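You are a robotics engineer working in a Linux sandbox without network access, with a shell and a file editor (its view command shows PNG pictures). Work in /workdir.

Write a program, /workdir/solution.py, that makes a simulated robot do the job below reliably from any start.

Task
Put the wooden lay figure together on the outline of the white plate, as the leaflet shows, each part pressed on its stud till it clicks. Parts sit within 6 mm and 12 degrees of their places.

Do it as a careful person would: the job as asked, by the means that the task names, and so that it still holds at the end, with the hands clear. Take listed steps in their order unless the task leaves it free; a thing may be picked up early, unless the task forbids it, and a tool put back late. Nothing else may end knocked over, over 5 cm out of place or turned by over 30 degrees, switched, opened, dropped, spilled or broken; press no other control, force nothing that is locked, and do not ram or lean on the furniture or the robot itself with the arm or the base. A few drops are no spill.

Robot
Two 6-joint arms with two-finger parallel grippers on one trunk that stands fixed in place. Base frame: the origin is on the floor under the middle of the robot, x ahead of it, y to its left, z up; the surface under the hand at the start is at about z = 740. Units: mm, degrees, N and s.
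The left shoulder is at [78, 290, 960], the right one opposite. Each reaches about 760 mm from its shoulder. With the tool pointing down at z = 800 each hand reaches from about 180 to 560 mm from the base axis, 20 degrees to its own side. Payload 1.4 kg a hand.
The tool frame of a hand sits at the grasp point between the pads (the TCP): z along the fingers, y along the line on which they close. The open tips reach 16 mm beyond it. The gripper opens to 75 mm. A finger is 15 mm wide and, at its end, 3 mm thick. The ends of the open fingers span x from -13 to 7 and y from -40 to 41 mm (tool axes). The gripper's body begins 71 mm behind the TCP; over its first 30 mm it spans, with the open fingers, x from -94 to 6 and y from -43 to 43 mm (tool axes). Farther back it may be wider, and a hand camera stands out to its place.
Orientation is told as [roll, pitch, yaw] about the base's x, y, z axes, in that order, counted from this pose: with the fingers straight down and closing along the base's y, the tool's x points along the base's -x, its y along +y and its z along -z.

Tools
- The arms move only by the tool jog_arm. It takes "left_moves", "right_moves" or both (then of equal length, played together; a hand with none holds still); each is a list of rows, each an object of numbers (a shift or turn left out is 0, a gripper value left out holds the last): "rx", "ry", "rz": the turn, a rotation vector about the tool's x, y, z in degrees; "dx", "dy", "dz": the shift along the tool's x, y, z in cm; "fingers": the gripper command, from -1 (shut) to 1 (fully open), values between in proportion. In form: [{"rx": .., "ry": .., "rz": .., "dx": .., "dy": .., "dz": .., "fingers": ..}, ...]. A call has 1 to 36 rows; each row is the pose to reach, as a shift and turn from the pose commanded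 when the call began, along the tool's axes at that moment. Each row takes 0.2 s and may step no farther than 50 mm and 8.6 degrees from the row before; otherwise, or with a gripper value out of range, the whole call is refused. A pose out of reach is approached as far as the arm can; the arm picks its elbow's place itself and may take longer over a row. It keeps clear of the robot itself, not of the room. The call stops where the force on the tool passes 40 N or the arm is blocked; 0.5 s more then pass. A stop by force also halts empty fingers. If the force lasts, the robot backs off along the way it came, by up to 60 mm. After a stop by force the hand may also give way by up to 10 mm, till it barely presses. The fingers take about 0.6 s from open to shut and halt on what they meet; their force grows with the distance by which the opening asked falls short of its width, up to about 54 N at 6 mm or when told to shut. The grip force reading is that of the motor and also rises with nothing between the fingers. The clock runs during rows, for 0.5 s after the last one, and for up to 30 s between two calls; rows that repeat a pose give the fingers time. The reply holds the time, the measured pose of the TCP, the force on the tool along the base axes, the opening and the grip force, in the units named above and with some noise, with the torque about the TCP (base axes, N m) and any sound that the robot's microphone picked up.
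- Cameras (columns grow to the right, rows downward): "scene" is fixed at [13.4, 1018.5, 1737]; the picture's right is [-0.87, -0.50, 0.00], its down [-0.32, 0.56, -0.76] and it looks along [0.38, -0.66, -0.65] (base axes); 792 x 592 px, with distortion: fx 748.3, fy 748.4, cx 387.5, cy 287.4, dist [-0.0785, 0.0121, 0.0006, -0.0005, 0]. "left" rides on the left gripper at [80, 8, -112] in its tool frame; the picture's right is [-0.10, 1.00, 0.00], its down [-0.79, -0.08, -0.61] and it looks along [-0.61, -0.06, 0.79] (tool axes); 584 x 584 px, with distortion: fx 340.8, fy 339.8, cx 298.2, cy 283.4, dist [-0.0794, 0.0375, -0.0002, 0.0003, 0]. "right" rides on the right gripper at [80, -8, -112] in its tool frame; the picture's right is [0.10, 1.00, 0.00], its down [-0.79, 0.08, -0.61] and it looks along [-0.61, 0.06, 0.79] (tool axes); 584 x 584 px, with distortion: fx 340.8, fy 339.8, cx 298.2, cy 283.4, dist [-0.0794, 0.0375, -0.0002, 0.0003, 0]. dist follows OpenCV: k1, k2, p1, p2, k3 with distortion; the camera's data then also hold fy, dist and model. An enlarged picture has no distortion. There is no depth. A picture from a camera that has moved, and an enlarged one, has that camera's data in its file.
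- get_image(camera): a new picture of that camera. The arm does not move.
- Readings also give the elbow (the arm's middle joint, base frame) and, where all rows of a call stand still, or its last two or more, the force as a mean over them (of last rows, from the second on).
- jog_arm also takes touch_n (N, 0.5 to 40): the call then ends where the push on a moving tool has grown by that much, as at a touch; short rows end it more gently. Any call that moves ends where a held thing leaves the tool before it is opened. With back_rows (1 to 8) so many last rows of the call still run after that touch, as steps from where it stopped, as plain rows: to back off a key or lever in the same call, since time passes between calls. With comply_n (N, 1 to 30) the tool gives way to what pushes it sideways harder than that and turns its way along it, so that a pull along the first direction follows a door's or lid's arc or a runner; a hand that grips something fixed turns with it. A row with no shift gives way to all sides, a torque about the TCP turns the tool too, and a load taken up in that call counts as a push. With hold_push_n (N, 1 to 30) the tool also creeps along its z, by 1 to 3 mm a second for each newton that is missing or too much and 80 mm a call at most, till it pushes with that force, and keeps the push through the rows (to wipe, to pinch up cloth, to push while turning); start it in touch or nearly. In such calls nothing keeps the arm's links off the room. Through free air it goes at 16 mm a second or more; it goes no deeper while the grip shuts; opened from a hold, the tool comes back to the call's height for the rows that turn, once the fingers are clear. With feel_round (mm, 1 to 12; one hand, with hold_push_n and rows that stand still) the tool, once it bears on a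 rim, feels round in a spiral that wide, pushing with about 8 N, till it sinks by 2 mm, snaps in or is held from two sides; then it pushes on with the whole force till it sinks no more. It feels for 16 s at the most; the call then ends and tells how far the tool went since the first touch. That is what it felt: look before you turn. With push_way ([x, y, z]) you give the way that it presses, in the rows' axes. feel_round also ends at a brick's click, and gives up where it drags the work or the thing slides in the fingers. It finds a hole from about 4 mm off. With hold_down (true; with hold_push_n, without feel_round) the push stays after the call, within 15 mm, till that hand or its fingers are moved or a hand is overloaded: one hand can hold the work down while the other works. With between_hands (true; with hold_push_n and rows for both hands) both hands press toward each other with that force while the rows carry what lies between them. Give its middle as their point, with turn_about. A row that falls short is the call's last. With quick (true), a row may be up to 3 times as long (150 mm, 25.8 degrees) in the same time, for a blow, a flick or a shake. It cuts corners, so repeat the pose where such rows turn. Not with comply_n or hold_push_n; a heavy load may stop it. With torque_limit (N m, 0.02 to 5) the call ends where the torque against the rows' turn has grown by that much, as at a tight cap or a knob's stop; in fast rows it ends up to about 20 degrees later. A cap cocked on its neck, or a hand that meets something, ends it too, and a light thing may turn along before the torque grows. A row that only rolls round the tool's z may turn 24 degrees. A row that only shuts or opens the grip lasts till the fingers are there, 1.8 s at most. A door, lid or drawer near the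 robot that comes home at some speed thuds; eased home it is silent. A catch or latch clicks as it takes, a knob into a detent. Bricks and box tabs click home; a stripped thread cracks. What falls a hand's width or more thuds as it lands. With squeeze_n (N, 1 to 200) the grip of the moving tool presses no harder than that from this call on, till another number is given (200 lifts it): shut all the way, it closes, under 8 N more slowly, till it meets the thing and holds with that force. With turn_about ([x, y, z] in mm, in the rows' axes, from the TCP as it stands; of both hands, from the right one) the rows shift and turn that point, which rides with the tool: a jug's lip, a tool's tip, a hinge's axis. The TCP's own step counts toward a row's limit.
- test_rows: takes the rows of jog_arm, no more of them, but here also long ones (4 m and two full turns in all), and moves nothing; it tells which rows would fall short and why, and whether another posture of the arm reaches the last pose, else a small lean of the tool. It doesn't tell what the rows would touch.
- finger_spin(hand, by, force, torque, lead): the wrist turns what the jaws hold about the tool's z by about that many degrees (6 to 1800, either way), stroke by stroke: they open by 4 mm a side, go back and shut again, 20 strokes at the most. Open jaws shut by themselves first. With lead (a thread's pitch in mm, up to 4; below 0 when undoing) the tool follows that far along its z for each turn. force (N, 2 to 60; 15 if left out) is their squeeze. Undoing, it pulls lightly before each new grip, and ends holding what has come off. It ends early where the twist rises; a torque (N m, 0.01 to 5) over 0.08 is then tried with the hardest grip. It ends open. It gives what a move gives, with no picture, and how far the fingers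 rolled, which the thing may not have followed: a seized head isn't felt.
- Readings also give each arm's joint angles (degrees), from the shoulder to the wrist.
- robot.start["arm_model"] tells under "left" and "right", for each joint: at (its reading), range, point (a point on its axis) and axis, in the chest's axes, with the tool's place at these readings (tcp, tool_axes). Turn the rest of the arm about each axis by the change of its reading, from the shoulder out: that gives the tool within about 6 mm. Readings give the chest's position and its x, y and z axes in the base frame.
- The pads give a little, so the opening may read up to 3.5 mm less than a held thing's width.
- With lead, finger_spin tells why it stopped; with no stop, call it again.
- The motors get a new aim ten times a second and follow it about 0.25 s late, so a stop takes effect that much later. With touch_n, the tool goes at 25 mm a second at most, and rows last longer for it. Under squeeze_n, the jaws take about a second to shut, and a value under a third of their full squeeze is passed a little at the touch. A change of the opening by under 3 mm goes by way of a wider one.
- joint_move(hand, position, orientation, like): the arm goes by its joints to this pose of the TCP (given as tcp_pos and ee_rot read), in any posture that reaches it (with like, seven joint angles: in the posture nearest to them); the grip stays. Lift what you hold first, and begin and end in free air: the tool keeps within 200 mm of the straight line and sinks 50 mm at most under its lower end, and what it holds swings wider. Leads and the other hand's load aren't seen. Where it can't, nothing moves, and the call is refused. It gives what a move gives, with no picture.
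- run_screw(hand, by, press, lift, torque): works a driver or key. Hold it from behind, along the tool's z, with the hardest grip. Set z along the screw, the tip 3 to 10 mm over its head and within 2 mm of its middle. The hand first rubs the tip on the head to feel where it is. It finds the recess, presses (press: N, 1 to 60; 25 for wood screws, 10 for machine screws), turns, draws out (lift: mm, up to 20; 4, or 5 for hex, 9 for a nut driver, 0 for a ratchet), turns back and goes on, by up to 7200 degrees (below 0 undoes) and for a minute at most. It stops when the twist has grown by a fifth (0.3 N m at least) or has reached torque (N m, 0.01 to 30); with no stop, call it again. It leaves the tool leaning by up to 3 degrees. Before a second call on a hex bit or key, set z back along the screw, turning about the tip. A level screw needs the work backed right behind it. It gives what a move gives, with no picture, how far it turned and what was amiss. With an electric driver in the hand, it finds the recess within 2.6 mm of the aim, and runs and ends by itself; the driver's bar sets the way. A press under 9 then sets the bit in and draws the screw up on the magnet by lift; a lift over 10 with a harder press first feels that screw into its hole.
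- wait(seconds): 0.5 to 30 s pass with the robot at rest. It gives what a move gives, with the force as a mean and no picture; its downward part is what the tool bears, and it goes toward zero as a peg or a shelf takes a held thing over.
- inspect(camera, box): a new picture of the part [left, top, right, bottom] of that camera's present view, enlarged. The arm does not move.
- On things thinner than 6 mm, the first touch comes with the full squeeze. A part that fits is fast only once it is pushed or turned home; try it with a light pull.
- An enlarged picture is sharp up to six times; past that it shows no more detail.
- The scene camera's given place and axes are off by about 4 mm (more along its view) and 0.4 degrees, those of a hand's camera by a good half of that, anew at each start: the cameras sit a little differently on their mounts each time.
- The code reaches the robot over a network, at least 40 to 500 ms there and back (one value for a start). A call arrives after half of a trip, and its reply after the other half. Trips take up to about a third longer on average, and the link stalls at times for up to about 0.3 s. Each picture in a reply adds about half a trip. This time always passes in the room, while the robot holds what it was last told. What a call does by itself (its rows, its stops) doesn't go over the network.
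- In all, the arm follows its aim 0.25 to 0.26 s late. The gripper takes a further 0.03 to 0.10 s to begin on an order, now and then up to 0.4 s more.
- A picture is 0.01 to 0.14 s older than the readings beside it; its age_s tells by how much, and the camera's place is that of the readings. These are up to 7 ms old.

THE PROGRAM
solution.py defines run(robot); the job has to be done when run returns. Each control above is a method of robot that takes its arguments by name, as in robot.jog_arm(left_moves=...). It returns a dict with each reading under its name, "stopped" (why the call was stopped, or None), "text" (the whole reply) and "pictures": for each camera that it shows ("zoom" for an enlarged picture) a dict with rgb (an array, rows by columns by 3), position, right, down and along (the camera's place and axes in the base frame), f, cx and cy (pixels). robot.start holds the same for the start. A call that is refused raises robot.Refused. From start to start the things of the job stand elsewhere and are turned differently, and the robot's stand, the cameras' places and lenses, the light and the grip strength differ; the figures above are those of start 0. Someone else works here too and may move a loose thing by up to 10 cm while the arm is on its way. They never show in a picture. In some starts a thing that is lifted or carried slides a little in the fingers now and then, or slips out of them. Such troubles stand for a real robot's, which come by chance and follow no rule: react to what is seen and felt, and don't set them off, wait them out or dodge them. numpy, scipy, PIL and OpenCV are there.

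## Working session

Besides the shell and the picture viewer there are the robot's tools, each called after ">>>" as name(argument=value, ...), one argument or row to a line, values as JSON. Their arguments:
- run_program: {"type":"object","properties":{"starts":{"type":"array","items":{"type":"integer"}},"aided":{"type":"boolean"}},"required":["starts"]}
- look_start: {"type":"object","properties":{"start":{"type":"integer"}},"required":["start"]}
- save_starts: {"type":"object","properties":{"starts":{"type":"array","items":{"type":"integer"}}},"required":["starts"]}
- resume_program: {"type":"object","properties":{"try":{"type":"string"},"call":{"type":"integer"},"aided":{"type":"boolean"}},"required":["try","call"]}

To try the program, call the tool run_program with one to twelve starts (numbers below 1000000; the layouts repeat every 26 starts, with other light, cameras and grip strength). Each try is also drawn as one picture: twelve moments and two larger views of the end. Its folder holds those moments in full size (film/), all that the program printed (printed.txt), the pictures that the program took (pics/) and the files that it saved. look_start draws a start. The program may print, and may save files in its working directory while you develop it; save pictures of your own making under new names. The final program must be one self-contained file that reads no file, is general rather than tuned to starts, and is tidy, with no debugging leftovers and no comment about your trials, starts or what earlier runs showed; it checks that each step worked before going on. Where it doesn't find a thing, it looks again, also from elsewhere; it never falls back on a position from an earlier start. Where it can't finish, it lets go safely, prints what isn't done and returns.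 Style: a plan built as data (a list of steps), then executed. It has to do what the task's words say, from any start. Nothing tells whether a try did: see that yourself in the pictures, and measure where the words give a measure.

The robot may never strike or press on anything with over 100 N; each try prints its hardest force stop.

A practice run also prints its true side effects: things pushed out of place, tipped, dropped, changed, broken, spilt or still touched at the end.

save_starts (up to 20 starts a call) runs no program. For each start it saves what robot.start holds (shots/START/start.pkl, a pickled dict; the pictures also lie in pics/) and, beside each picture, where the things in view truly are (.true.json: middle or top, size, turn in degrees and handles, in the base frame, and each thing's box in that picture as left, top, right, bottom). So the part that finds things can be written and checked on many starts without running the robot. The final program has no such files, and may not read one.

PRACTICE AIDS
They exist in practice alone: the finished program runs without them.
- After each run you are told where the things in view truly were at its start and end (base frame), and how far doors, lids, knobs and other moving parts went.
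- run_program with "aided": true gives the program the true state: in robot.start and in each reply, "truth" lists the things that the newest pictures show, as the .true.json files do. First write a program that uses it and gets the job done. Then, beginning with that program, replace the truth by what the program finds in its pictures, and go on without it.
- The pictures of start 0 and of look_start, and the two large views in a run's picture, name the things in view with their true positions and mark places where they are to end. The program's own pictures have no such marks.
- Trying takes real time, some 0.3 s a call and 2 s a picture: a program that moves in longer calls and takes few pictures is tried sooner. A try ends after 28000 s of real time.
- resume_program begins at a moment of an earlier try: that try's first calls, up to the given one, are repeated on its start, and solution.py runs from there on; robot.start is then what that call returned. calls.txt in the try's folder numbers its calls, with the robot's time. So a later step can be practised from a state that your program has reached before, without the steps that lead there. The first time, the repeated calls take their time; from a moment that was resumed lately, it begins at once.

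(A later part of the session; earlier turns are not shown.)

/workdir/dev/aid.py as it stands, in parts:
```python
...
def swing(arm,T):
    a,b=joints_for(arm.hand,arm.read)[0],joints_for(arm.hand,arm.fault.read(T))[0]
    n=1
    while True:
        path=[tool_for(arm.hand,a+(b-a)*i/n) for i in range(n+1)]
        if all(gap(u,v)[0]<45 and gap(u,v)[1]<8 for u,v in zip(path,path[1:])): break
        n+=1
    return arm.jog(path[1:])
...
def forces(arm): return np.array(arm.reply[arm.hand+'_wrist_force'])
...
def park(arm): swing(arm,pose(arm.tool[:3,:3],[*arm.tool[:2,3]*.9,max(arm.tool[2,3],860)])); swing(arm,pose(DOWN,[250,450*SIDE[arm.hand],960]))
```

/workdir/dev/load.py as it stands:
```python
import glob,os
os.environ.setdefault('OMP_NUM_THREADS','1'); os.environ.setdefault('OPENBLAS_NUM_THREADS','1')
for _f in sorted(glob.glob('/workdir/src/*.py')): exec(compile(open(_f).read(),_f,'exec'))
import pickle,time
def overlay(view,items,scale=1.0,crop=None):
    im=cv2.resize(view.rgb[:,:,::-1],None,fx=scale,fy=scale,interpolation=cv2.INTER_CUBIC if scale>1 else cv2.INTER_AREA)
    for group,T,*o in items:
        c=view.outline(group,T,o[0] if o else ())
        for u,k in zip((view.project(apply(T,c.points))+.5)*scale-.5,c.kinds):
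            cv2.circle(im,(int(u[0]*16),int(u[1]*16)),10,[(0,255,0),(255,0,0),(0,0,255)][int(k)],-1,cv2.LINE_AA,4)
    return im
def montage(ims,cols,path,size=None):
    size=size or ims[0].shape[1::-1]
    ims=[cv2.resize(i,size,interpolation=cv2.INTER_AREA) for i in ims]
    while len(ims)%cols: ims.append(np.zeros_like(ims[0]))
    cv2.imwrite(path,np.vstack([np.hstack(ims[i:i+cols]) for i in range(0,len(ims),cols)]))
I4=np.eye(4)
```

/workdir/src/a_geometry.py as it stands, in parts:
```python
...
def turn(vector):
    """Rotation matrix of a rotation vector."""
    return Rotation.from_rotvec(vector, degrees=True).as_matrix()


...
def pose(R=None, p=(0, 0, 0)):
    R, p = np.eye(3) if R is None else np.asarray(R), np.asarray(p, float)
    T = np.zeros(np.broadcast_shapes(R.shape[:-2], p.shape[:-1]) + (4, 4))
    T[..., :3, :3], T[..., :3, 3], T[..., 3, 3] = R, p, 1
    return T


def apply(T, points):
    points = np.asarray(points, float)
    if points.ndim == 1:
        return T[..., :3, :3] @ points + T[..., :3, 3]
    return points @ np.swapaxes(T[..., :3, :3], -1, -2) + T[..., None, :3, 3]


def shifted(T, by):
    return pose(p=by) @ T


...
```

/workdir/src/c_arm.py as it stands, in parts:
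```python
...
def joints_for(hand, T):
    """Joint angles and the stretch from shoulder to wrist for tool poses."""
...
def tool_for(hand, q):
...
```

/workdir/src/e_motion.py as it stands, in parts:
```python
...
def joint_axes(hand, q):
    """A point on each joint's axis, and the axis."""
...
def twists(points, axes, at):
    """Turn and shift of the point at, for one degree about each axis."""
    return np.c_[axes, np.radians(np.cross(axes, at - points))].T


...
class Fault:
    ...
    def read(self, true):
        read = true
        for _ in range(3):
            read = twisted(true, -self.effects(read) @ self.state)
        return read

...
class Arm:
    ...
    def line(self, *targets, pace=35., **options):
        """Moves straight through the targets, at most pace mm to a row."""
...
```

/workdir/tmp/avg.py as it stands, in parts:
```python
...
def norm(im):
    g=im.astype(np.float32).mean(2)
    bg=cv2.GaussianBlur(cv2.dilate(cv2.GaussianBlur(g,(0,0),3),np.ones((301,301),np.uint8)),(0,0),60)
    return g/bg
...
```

View /workdir/tmp/p0.png

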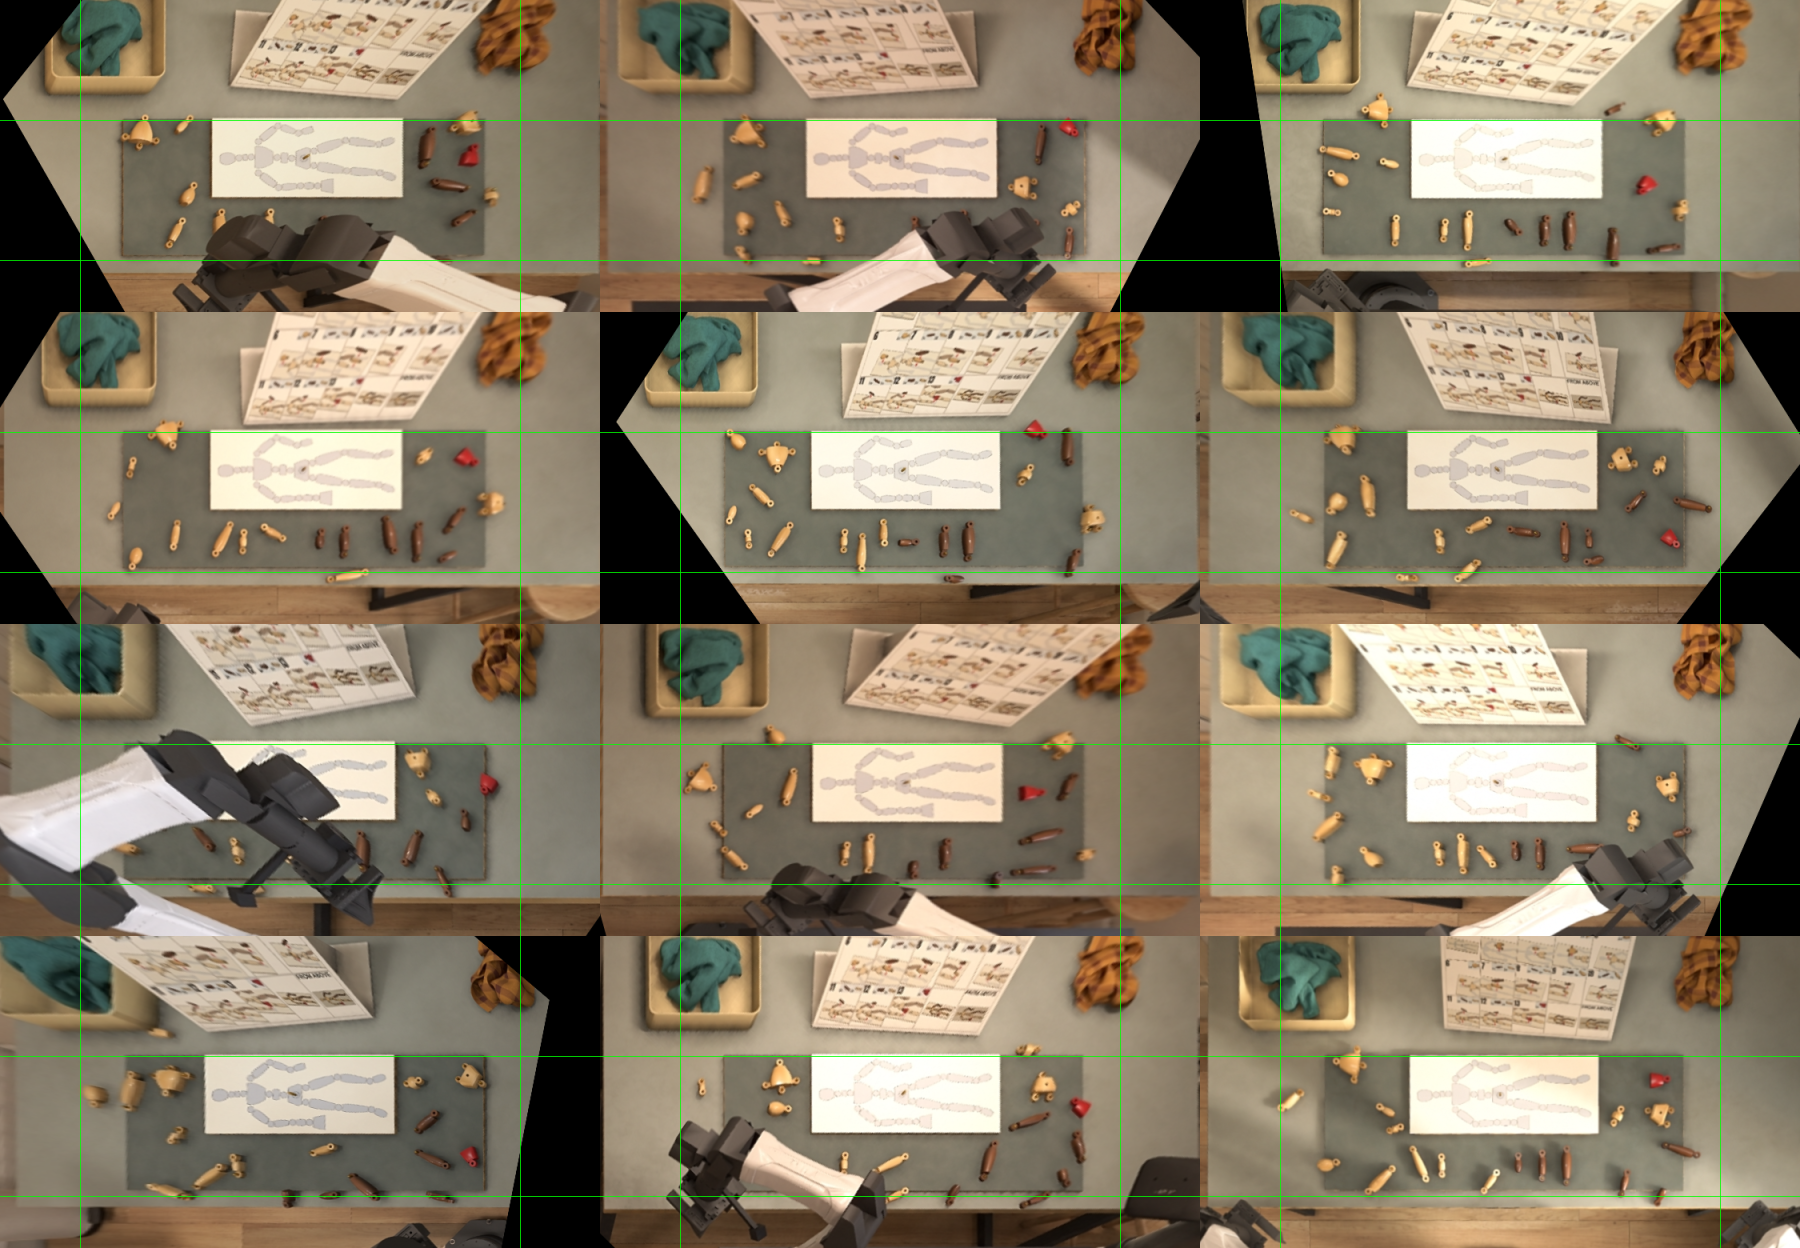

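```bash
cd /workdir; cat > solution.py <<'EOF'
import sys; sys.path.insert(0,'/workdir/dev')
from aid import *
def run(robot):
    log=[]; rng=np.random.default_rng(0)
    L,R=Arm(robot,'left'),Arm(robot,'right'); park(L); park(R)
    tip=np.array([15,0,10.])
    def step(A,e,how):
        if how[0]=='c': A.jog([shifted(A.read,e*how[1])]); return
        q=joints_for(A.hand,A.read)[0]; J=twists(*joint_axes(A.hand,q),apply(A.read,tip))[3:]
        W=np.diag([1,1,1,1,1,.05]); dq=W@J.T@np.linalg.solve(J@W@J.T+.05*np.eye(3),e*how[1])
        A.jog([A.read@inv(tool_for(A.hand,q))@tool_for(A.hand,q+dq)])
    for A,T0 in ((R,pose(turn(X*25)@turn(Z*90)@DOWN,[500,-40,880])),(L,pose(turn(X*-15)@turn(Z*-90)@DOWN,[450,120,880]))):
        for how in (('c',.6),('c',1),('j',1)):
            for rep in range(2):
                T=shifted(T0,[*rng.uniform(-15,15,2),0]); swing(A,shifted(T,[0,0,30])); A.line(shifted(T,[0,0,6]),pace=10); errs=[]; goal=apply(A.fault.read(T),tip)
                for i in range(6):
                    e=goal+[0,0,max(0,4-i)]-apply(A.read,tip); errs.append(e); step(A,e,how)
                errs.append(goal-apply(A.read,tip)); p0=apply(A.read,tip); down=[]
                for i in range(1 if rep else 4):
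                    if rep: A.jog([shifted(A.read,[0,0,-4]),shifted(A.read,[0,0,-8])])
                    else: step(A,np.array([0,0,-2.]),(how[0],1))
                    down.append(apply(A.read,tip)-p0)
                log.append((A.hand,how,rep,np.array(errs),np.array(down),forces(A)))
        park(A)
    pickle.dump(log,open('log.pkl','wb'))
EOF
cat > tmp/sv.py <<'EOF'
import sys; sys.path.insert(0,'dev')
from aid import *
logs=[pickle.load(open(f,'rb')) for f in sorted(glob.glob(sys.argv[1]+'*/log.pkl'))]
for how in sorted({l[1] for l in logs[0]}):
    print(how)
    for L in logs:
        E=np.array([l[3] for l in L if l[1]==how]); s=np.array([l[4] for l in L if l[1]==how and l[2]==0]); c=np.array([l[4][0] for l in L if l[1]==how and l[2]==1])
        print('   xy',np.sqrt((E[...,:2]**2).sum(-1).mean(0)),'z',np.sqrt((E[...,2]**2).mean(0))[-2:],'steps',norm(s[...,:2],axis=-1).round(1).tolist(),s[:,-1,2],'once',norm(c[:,:2],axis=1),c[:,2],'F',np.abs([l[5] for l in L]).max())
EOF
```

```text
(no output)
```

>>> run_program(
  starts=[0,1,2,3,4,5],
  aided=true,
)

```text
start 0: the program ran to its end; ended at 125 s after 134 calls; force stops 0; side effects: none; picture: runs/014_start0/film.png
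truly, at the start (base frame, mm): wooden pelvis middle [662.0, -299.0, 759.0], turned -72.0 degrees; wooden waist middle [484.0, -369.0, 755.0], turned 173.0 degrees; wooden chest middle [641.0, 499.0, 760.0], turned -8.0 degrees; wooden neck middle [329.0, 247.0, 751.0], turned 127.0 degrees; wooden head middle [490.0, 382.0, 760.0], turned -28.0 degrees; pale thigh middle [402.0, 306.0, 759.0], turned -171.0 degrees; pale shin middle [402.0, 186.0, 758.0], turned -177.0 degrees; pale foot middle [660.0, 395.0, 757.0], turned 156.0 degrees; pale upper arm middle [393.0, 416.0, 758.0], turned -170.0 degrees; pale forearm middle [355.0, 122.0, 757.0], turned -26.0 degrees; pale hand middle [402.0, 245.0, 757.0], turned 180.0 degrees; dark thigh middle [604.0, -205.0, 759.0], turned 155.0 degrees; dark shin middle [512.0, -260.0, 758.0], turned -93.0 degrees; dark foot middle [410.0, 55.0, 757.0], turned 164.0 degrees; dark upper arm middle [324.0, -106.0, 749.0], turned -143.0 degrees; dark forearm middle [431.0, -295.0, 757.0], turned -39.0 degrees
truly, at the end (base frame, mm): wooden pelvis middle [662.0, -299.0, 759.0], turned -72.0 degrees; wooden waist middle [484.0, -369.0, 755.0], turned 173.0 degrees; wooden chest middle [641.0, 499.0, 760.0], turned -8.0 degrees; wooden neck middle [329.0, 247.0, 751.0], turned 127.0 degrees; wooden head middle [490.0, 382.0, 760.0], turned -28.0 degrees; pale thigh middle [402.0, 306.0, 759.0], turned -171.0 degrees; pale shin middle [402.0, 186.0, 758.0], turned -177.0 degrees; pale foot middle [660.0, 395.0, 757.0], turned 156.0 degrees; pale upper arm middle [393.0, 416.0, 758.0], turned -170.0 degrees; pale forearm middle [355.0, 122.0, 757.0], turned -26.0 degrees; pale hand middle [402.0, 245.0, 757.0], turned 180.0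 degrees; dark thigh middle [604.0, -205.0, 759.0], turned 155.0 degrees; dark shin middle [512.0, -260.0, 758.0], turned -93.0 degrees; dark foot middle [410.0, 55.0, 757.0], turned 164.0 degrees; dark upper arm middle [324.0, -106.0, 749.0], turned -143.0 degrees; dark forearm middle [431.0, -295.0, 757.0], turned -39.0 degrees

start 1: the program ran to its end; ended at 128 s after 134 calls; force stops 0; side effects: none; picture: runs/014_start1/film.png
truly, at the start (base frame, mm): wooden pelvis middle [456.0, -409.0, 759.0], turned -94.0 degrees; wooden waist middle [404.0, -529.0, 758.0], turned 134.0 degrees; wooden chest middle [591.0, 270.0, 760.0], turned 122.0 degrees; wooden neck middle [289.0, 281.0, 757.0], turned -6.0 degrees; wooden head middle [366.0, 279.0, 760.0], turned 175.0 degrees; pale thigh middle [468.0, 391.0, 750.0], turned -7.0 degrees; pale shin middle [258.0, -96.0, 748.0], turned -93.0 degrees; pale foot middle [276.0, 119.0, 749.0], turned -94.0 degrees; pale upper arm middle [473.0, 271.0, 758.0], turned 148.0 degrees; pale forearm middle [392.0, 185.0, 757.0], turned 23.0 degrees; pale hand middle [352.0, 45.0, 757.0], turned 180.0 degrees; dark thigh middle [352.0, -266.0, 759.0], turned 162.0 degrees; dark shin middle [564.0, -453.0, 758.0], turned 178.0 degrees; dark foot middle [360.0, -145.0, 757.0], turned 164.0 degrees; dark upper arm middle [318.0, -523.0, 758.0], turned 134.0 degrees; dark forearm middle [362.0, -418.0, 757.0], turned 122.0 degrees
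truly, at the end (base frame, mm): wooden pelvis middle [456.0, -409.0, 759.0], turned -94.0 degrees; wooden waist middle [404.0, -529.0, 758.0], turned 134.0 degrees; wooden chest middle [591.0, 270.0, 760.0], turned 122.0 degrees; wooden neck middle [289.0, 281.0, 757.0], turned -6.0 degrees; wooden head middle [366.0, 279.0, 760.0], turned 175.0 degrees; pale thigh middle [468.0, 391.0, 750.0], turned -7.0 degrees; pale shin middle [258.0, -96.0, 748.0], turned -93.0 degrees; pale foot middle [276.0, 119.0, 749.0], turned -94.0 degrees; pale upper arm middle [473.0, 271.0, 758.0], turned 148.0 degrees; pale forearm middle [392.0, 185.0, 757.0], turned 23.0 degrees; pale hand middle [352.0, 45.0, 757.0], turned 180.0 degrees; dark thigh middle [352.0, -266.0, 759.0], turned 162.0 degrees; dark shin middle [564.0, -453.0, 758.0], turned 178.0 degrees; dark foot middle [360.0, -145.0, 757.0], turned 164.0 degrees; dark upper arm middle [318.0, -523.0, 758.0], turned 134.0 degrees; dark forearm middle [362.0, -418.0, 757.0], turned 122.0 degrees

start 2: the program ran to its end; ended at 125 s after 134 calls; force stops 0; side effects: none; picture: runs/014_start2/film.png
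truly, at the start (base frame, mm): wooden pelvis middle [626.0, -394.0, 759.0], turned 127.0 degrees; wooden waist middle [402.0, -438.0, 758.0], turned 5.0 degrees; wooden chest middle [652.0, 309.0, 757.0], turned 95.0 degrees; wooden neck middle [398.0, 422.0, 757.0], turned 81.0 degrees; wooden head middle [483.0, 408.0, 760.0], turned 55.0 degrees; pale thigh middle [544.0, 404.0, 759.0], turned 86.0 degrees; pale shin middle [352.0, 86.0, 758.0], turned -177.0 degrees; pale foot middle [518.0, 281.0, 757.0], turned -84.0 degrees; pale upper arm middle [352.0, 265.0, 758.0], turned -144.0 degrees; pale forearm middle [273.0, 55.0, 748.0], turned -87.0 degrees; pale hand middle [352.0, 145.0, 757.0], turned -180.0 degrees; dark thigh middle [352.0, -166.0, 759.0], turned 162.0 degrees; dark shin middle [312.0, -274.0, 758.0], turned 6.0 degrees; dark foot middle [361.0, -27.0, 757.0], turned 22.0 degrees; dark upper arm middle [352.0, -105.0, 758.0], turned 141.0 degrees; dark forearm middle [308.0, -396.0, 757.0], turned 121.0 degrees
truly, at the end (base frame, mm): wooden pelvis middle [626.0, -394.0, 759.0], turned 127.0 degrees; wooden waist middle [402.0, -438.0, 758.0], turned 5.0 degrees; wooden chest middle [652.0, 309.0, 757.0], turned 95.0 degrees; wooden neck middle [398.0, 422.0, 757.0], turned 81.0 degrees; wooden head middle [483.0, 408.0, 760.0], turned 55.0 degrees; pale thigh middle [544.0, 404.0, 759.0], turned 86.0 degrees; pale shin middle [352.0, 86.0, 758.0], turned -177.0 degrees; pale foot middle [518.0, 281.0, 757.0], turned -84.0 degrees; pale upper arm middle [352.0, 265.0, 758.0], turned -144.0 degrees; pale forearm middle [273.0, 55.0, 748.0], turned -87.0 degrees; pale hand middle [352.0, 145.0, 757.0], turned -180.0 degrees; dark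 thigh middle [352.0, -166.0, 759.0], turned 162.0 degrees; dark shin middle [312.0, -274.0, 758.0], turned 6.0 degrees; dark foot middle [361.0, -27.0, 757.0], turned 22.0 degrees; dark upper arm middle [352.0, -105.0, 758.0], turned 141.0 degrees; dark forearm middle [308.0, -396.0, 757.0], turned 121.0 degrees

start 3: the program ran to its end; ended at 141 s after 134 calls; force stops 0; side effects: none; picture: runs/014_start3/film.png
truly, at the start (base frame, mm): wooden pelvis middle [595.0, -421.0, 757.0], turned 93.0 degrees; wooden waist middle [712.0, -249.0, 758.0], turned 138.0 degrees; wooden chest middle [766.0, 380.0, 760.0], turned -159.0 degrees; wooden neck middle [684.0, 470.0, 757.0], turned -19.0 degrees; wooden head middle [459.0, 462.0, 760.0], turned 157.0 degrees; pale thigh middle [508.0, 245.0, 759.0], turned -19.0 degrees; pale shin middle [420.0, -67.0, 749.0], turned 104.0 degrees; pale foot middle [582.0, 512.0, 748.0], turned -8.0 degrees; pale upper arm middle [518.0, 362.0, 758.0], turned 26.0 degrees; pale forearm middle [524.0, 121.0, 757.0], turned -121.0 degrees; pale hand middle [502.0, 195.0, 757.0], turned -180.0 degrees; dark thigh middle [519.0, -165.0, 759.0], turned -8.0 degrees; dark shin middle [502.0, -234.0, 758.0], turned -173.0 degrees; dark foot middle [510.0, 5.0, 757.0], turned 164.0 degrees; dark upper arm middle [502.0, -55.0, 758.0], turned 141.0 degrees; dark forearm middle [554.0, -324.0, 757.0], turned 168.0 degrees
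truly, at the end (base frame, mm): wooden pelvis middle [595.0, -421.0, 757.0], turned 93.0 degrees; wooden waist middle [712.0, -249.0, 758.0], turned 138.0 degrees; wooden chest middle [766.0, 380.0, 760.0], turned -159.0 degrees; wooden neck middle [684.0, 470.0, 757.0], turned -19.0 degrees; wooden head middle [459.0, 462.0, 760.0], turned 157.0 degrees; pale thigh middle [508.0, 245.0, 759.0], turned -19.0 degrees; pale shin middle [420.0, -67.0, 749.0], turned 104.0 degrees; pale foot middle [582.0, 512.0, 748.0], turned -8.0 degrees; pale upper arm middle [518.0, 362.0, 758.0], turned 26.0 degrees; pale forearm middle [524.0, 121.0, 757.0], turned -121.0 degrees; pale hand middle [502.0, 195.0, 757.0], turned -180.0 degrees; dark thigh middle [519.0, -165.0, 759.0], turned -8.0 degrees; dark shin middle [502.0, -234.0, 758.0], turned -173.0 degrees; dark foot middle [510.0, 5.0, 757.0], turned 164.0 degrees; dark upper arm middle [502.0, -55.0, 758.0], turned 141.0 degrees; dark forearm middle [554.0, -324.0, 757.0], turned 168.0 degrees

start 4: the program ran to its end; ended at 133 s after 134 calls; force stops 0; side effects: none; picture: runs/014_start4/film.png
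truly, at the start (base frame, mm): wooden pelvis middle [460.0, -576.0, 756.0], turned -171.0 degrees; wooden waist middle [567.0, -408.0, 758.0], turned -21.0 degrees; wooden chest middle [612.0, 210.0, 760.0], turned -179.0 degrees; wooden neck middle [407.0, 282.0, 757.0], turned 3.0 degrees; wooden head middle [657.0, 313.0, 760.0], turned 45.0 degrees; pale thigh middle [406.0, 203.0, 759.0], turned 155.0 degrees; pale shin middle [374.0, 1.0, 758.0], turned 0.0 degrees; pale foot middle [466.0, 325.0, 757.0], turned 1.0 degrees; pale upper arm middle [516.0, 250.0, 758.0], turned 81.0 degrees; pale forearm middle [423.0, -54.0, 757.0], turned -6.0 degrees; pale hand middle [402.0, 45.0, 757.0], turned -180.0 degrees; dark thigh middle [402.0, -266.0, 759.0], turned 162.0 degrees; dark shin middle [638.0, -515.0, 758.0], turned 7.0 degrees; dark foot middle [310.0, -233.0, 748.0], turned -109.0 degrees; dark upper arm middle [402.0, -205.0, 758.0], turned 141.0 degrees; dark forearm middle [348.0, -525.0, 757.0], turned -174.0 degrees
truly, at the end (base frame, mm): wooden pelvis middle [460.0, -576.0, 756.0], turned -171.0 degrees; wooden waist middle [567.0, -408.0, 758.0], turned -21.0 degrees; wooden chest middle [612.0, 210.0, 760.0], turned -179.0 degrees; wooden neck middle [407.0, 282.0, 757.0], turned 3.0 degrees; wooden head middle [657.0, 313.0, 760.0], turned 45.0 degrees; pale thigh middle [406.0, 203.0, 759.0], turned 155.0 degrees; pale shin middle [374.0, 1.0, 758.0], turned 0.0 degrees; pale foot middle [466.0, 325.0, 757.0], turned 1.0 degrees; pale upper arm middle [516.0, 250.0, 758.0], turned 81.0 degrees; pale forearm middle [423.0, -54.0, 757.0], turned -6.0 degrees; pale hand middle [402.0, 45.0, 757.0], turned -180.0 degrees; dark thigh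 middle [402.0, -266.0, 759.0], turned 162.0 degrees; dark shin middle [638.0, -515.0, 758.0], turned 7.0 degrees; dark foot middle [310.0, -233.0, 748.0], turned -109.0 degrees; dark upper arm middle [402.0, -205.0, 758.0], turned 141.0 degrees; dark forearm middle [348.0, -525.0, 757.0], turned -174.0 degrees

start 5: the program ran to its end; ended at 151 s after 134 calls; force stops 0; side effects: none; picture: runs/014_start5/film.png
truly, at the start (base frame, mm): wooden pelvis middle [652.0, -205.0, 759.0], turned -66.0 degrees; wooden waist middle [640.0, -300.0, 758.0], turned 158.0 degrees; wooden chest middle [706.0, 485.0, 760.0], turned -157.0 degrees; wooden neck middle [364.0, 330.0, 748.0], turned 86.0 degrees; wooden head middle [544.0, 502.0, 760.0], turned 149.0 degrees; pale thigh middle [564.0, 423.0, 759.0], turned -166.0 degrees; pale shin middle [430.0, 501.0, 758.0], turned 158.0 degrees; pale foot middle [518.0, 595.0, 748.0], turned -95.0 degrees; pale upper arm middle [381.0, 177.0, 755.0], turned -17.0 degrees; pale forearm middle [492.0, 148.0, 757.0], turned 109.0 degrees; pale hand middle [452.0, 245.0, 757.0], turned -180.0 degrees; dark thigh middle [452.0, -66.0, 759.0], turned 162.0 degrees; dark shin middle [544.0, -382.0, 755.0], turned -93.0 degrees; dark foot middle [405.0, -137.0, 757.0], turned -89.0 degrees; dark upper arm middle [476.0, 36.0, 758.0], turned -136.0 degrees; dark forearm middle [551.0, -241.0, 757.0], turned -22.0 degrees
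truly, at the end (base frame, mm): wooden pelvis middle [652.0, -205.0, 759.0], turned -66.0 degrees; wooden waist middle [640.0, -300.0, 758.0], turned 158.0 degrees; wooden chest middle [706.0, 485.0, 760.0], turned -157.0 degrees; wooden neck middle [364.0, 330.0, 748.0], turned 86.0 degrees; wooden head middle [544.0, 502.0, 760.0], turned 149.0 degrees; pale thigh middle [564.0, 423.0, 759.0], turned -166.0 degrees; pale shin middle [430.0, 501.0, 758.0], turned 158.0 degrees; pale foot middle [518.0, 595.0, 748.0], turned -95.0 degrees; pale upper arm middle [381.0, 177.0, 755.0], turned -17.0 degrees; pale forearm middle [492.0, 148.0, 757.0], turned 109.0 degrees; pale hand middle [452.0, 245.0, 757.0], turned -180.0 degrees; dark thigh middle [452.0, -66.0, 759.0], turned 162.0 degrees; dark shin middle [544.0, -382.0, 755.0], turned -93.0 degrees; dark foot middle [405.0, -137.0, 757.0], turned -89.0 degrees; dark upper arm middle [476.0, 36.0, 758.0], turned -136.0 degrees; dark forearm middle [551.0, -241.0, 757.0], turned -22.0 degrees
```

```bash
cd /workdir; python tmp/sv.py runs/014
```

```text
('c', 0.6)
   xy [1.7 1.3 0.7 0.7 0.5 0.5 0.8] z [0.8 0.5] steps [[0.7, 0.7, 0.9, 1.0], [0.6, 0.8, 0.9, 0.5]] [-6.9 -7.1] once [1.2 0.9] [-8.2 -7.2] F 1.6
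   xy [2.4 1.4 0.9 0.7 0.8 0.7 0.5] z [1.  0.6] steps [[0.1, 0.3, 0.3, 0.9], [0.8, 1.0, 1.4, 1.2]] [-8.5 -8.1] once [0.4 0.5] [-6.1 -7.3] F 1.8
   xy [2.1 0.9 0.6 0.6 0.2 0.6 0.6] z [1.1 0.6] steps [[0.6, 1.2, 1.3, 1.1], [0.2, 0.4, 0.4, 0.4]] [-5.8 -6.6] once [0.4 1. ] [-7.9 -7.6] F 1.8
   xy [1.6 0.9 0.5 0.5 0.6 0.7 0.4] z [1.3 0.7] steps [[1.4, 0.4, 0.9, 1.0], [0.8, 0.3, 0.1, 0.7]] [-8.8 -8.7] once [0.5 0.9] [-6.  -8.1] F 3.2
   xy [1.2 0.9 0.6 0.9 0.7 0.7 0.6] z [0.9 0.7] steps [[0.2, 0.8, 1.3, 1.2], [0.3, 0.1, 0.2, 1.0]] [-6.5 -7. ] once [0.6 0.1] [-6.8 -6.8] F 3.0
   xy [1.7 1.2 1.  0.5 0.6 0.6 0.5] z [0.6 0.3] steps [[0.6, 0.8, 0.9, 0.8], [0.4, 0.7, 0.6, 0.5]] [-8.  -7.3] once [0.3 1.4] [-7.7 -7.1] F 4.2
('c', 1)
   xy [1.3 0.7 0.5 1.1 1.3 1.  1.4] z [1.9 1.9] steps [[0.5, 0.1, 0.2, 0.6], [0.9, 0.7, 0.7, 1.1]] [-6.7 -5.5] once [0.7 0.8] [-6.6 -7.5] F 1.6
   xy [2.  0.9 0.8 0.7 1.2 1.  0.8] z [0.5 1. ] steps [[0.7, 0.6, 1.3, 1.2], [1.1, 0.4, 1.2, 1.3]] [-7.8 -6.2] once [1.6 0.1] [-8.2 -5.8] F 1.8
   xy [2.6 1.4 0.8 1.  0.8 1.  0.9] z [1.  1.1] steps [[0.6, 0.8, 1.0, 0.7], [0.5, 0.6, 0.3, 0.5]] [-7.5 -7.6] once [0.4 0.4] [-6.4 -7.6] F 1.8
   xy [1.1 0.7 0.6 0.6 0.7 0.9 1.5] z [2.  1.8] steps [[0.6, 2.0, 2.3, 2.3], [0.6, 0.7, 0.8, 1.0]] [-10.3  -7.1] once [0.5 1. ] [-7.9 -6.1] F 3.2
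   xy [3.3 0.7 1.1 1.5 1.8 1.3 1.7] z [1.4 2.9] steps [[1.5, 0.2, 0.1, 0.3], [0.2, 0.3, 0.3, 0.5]] [-6.9 -7.4] once [1.  0.6] [-6.5 -6.6] F 3.0
   xy [2.2 1.5 1.6 1.6 1.3 0.9 0.7] z [1.8 1.5] steps [[0.5, 0.1, 0.2, 1.2], [0.3, 0.4, 0.6, 1.5]] [-7.7 -9.4] once [1.5 0.2] [-8.2 -7.3] F 4.2
('j', 1)
   xy [2.  0.7 1.  0.8 0.6 0.6 0.8] z [0.5 0.4] steps [[0.7, 0.6, 1.3, 0.6], [1.3, 1.1, 1.8, 1.1]] [-6.4 -7.3] once [0.7 0.8] [-8.5 -7.4] F 1.6
   xy [2.1 0.8 0.8 0.8 0.5 0.5 0.7] z [0.6 0.4] steps [[0.7, 0.8, 0.9, 0.4], [0.4, 0.3, 0.6, 0.7]] [-6.5 -7.3] once [0.5 0.8] [-6.8 -5.6] F 1.8
   xy [1.1 0.4 0.6 0.5 0.5 0.7 1. ] z [0.5 0.7] steps [[1.5, 1.5, 1.1, 0.2], [0.5, 0.8, 0.9, 0.6]] [-7.1 -7.9] once [1.  0.5] [-7.9 -6. ] F 1.8
   xy [0.9 0.6 0.4 0.7 0.9 0.7 1. ] z [0.7 0.6] steps [[0.4, 1.2, 1.0, 1.1], [0.9, 1.0, 0.7, 1.5]] [-6.  -7.5] once [1.8 0.5] [-9.4 -6.4] F 3.2
   xy [1.4 1.2 0.9 0.6 0.9 1.1 1.4] z [1.7 1.7] steps [[0.5, 1.0, 1.5, 0.4], [0.9, 0.8, 0.8, 0.5]] [-7.1 -6.1] once [0.2 0.7] [-8.2 -8.3] F 3.0
   xy [1.8 0.8 0.5 0.7 0.9 0.8 0.4] z [1.  0.9] steps [[0.8, 0.5, 0.1, 0.5], [0.1, 0.6, 0.8, 1.4]] [-7.1 -7.9] once [1.1 0.4] [-6.7 -6.1] F 4.2
```

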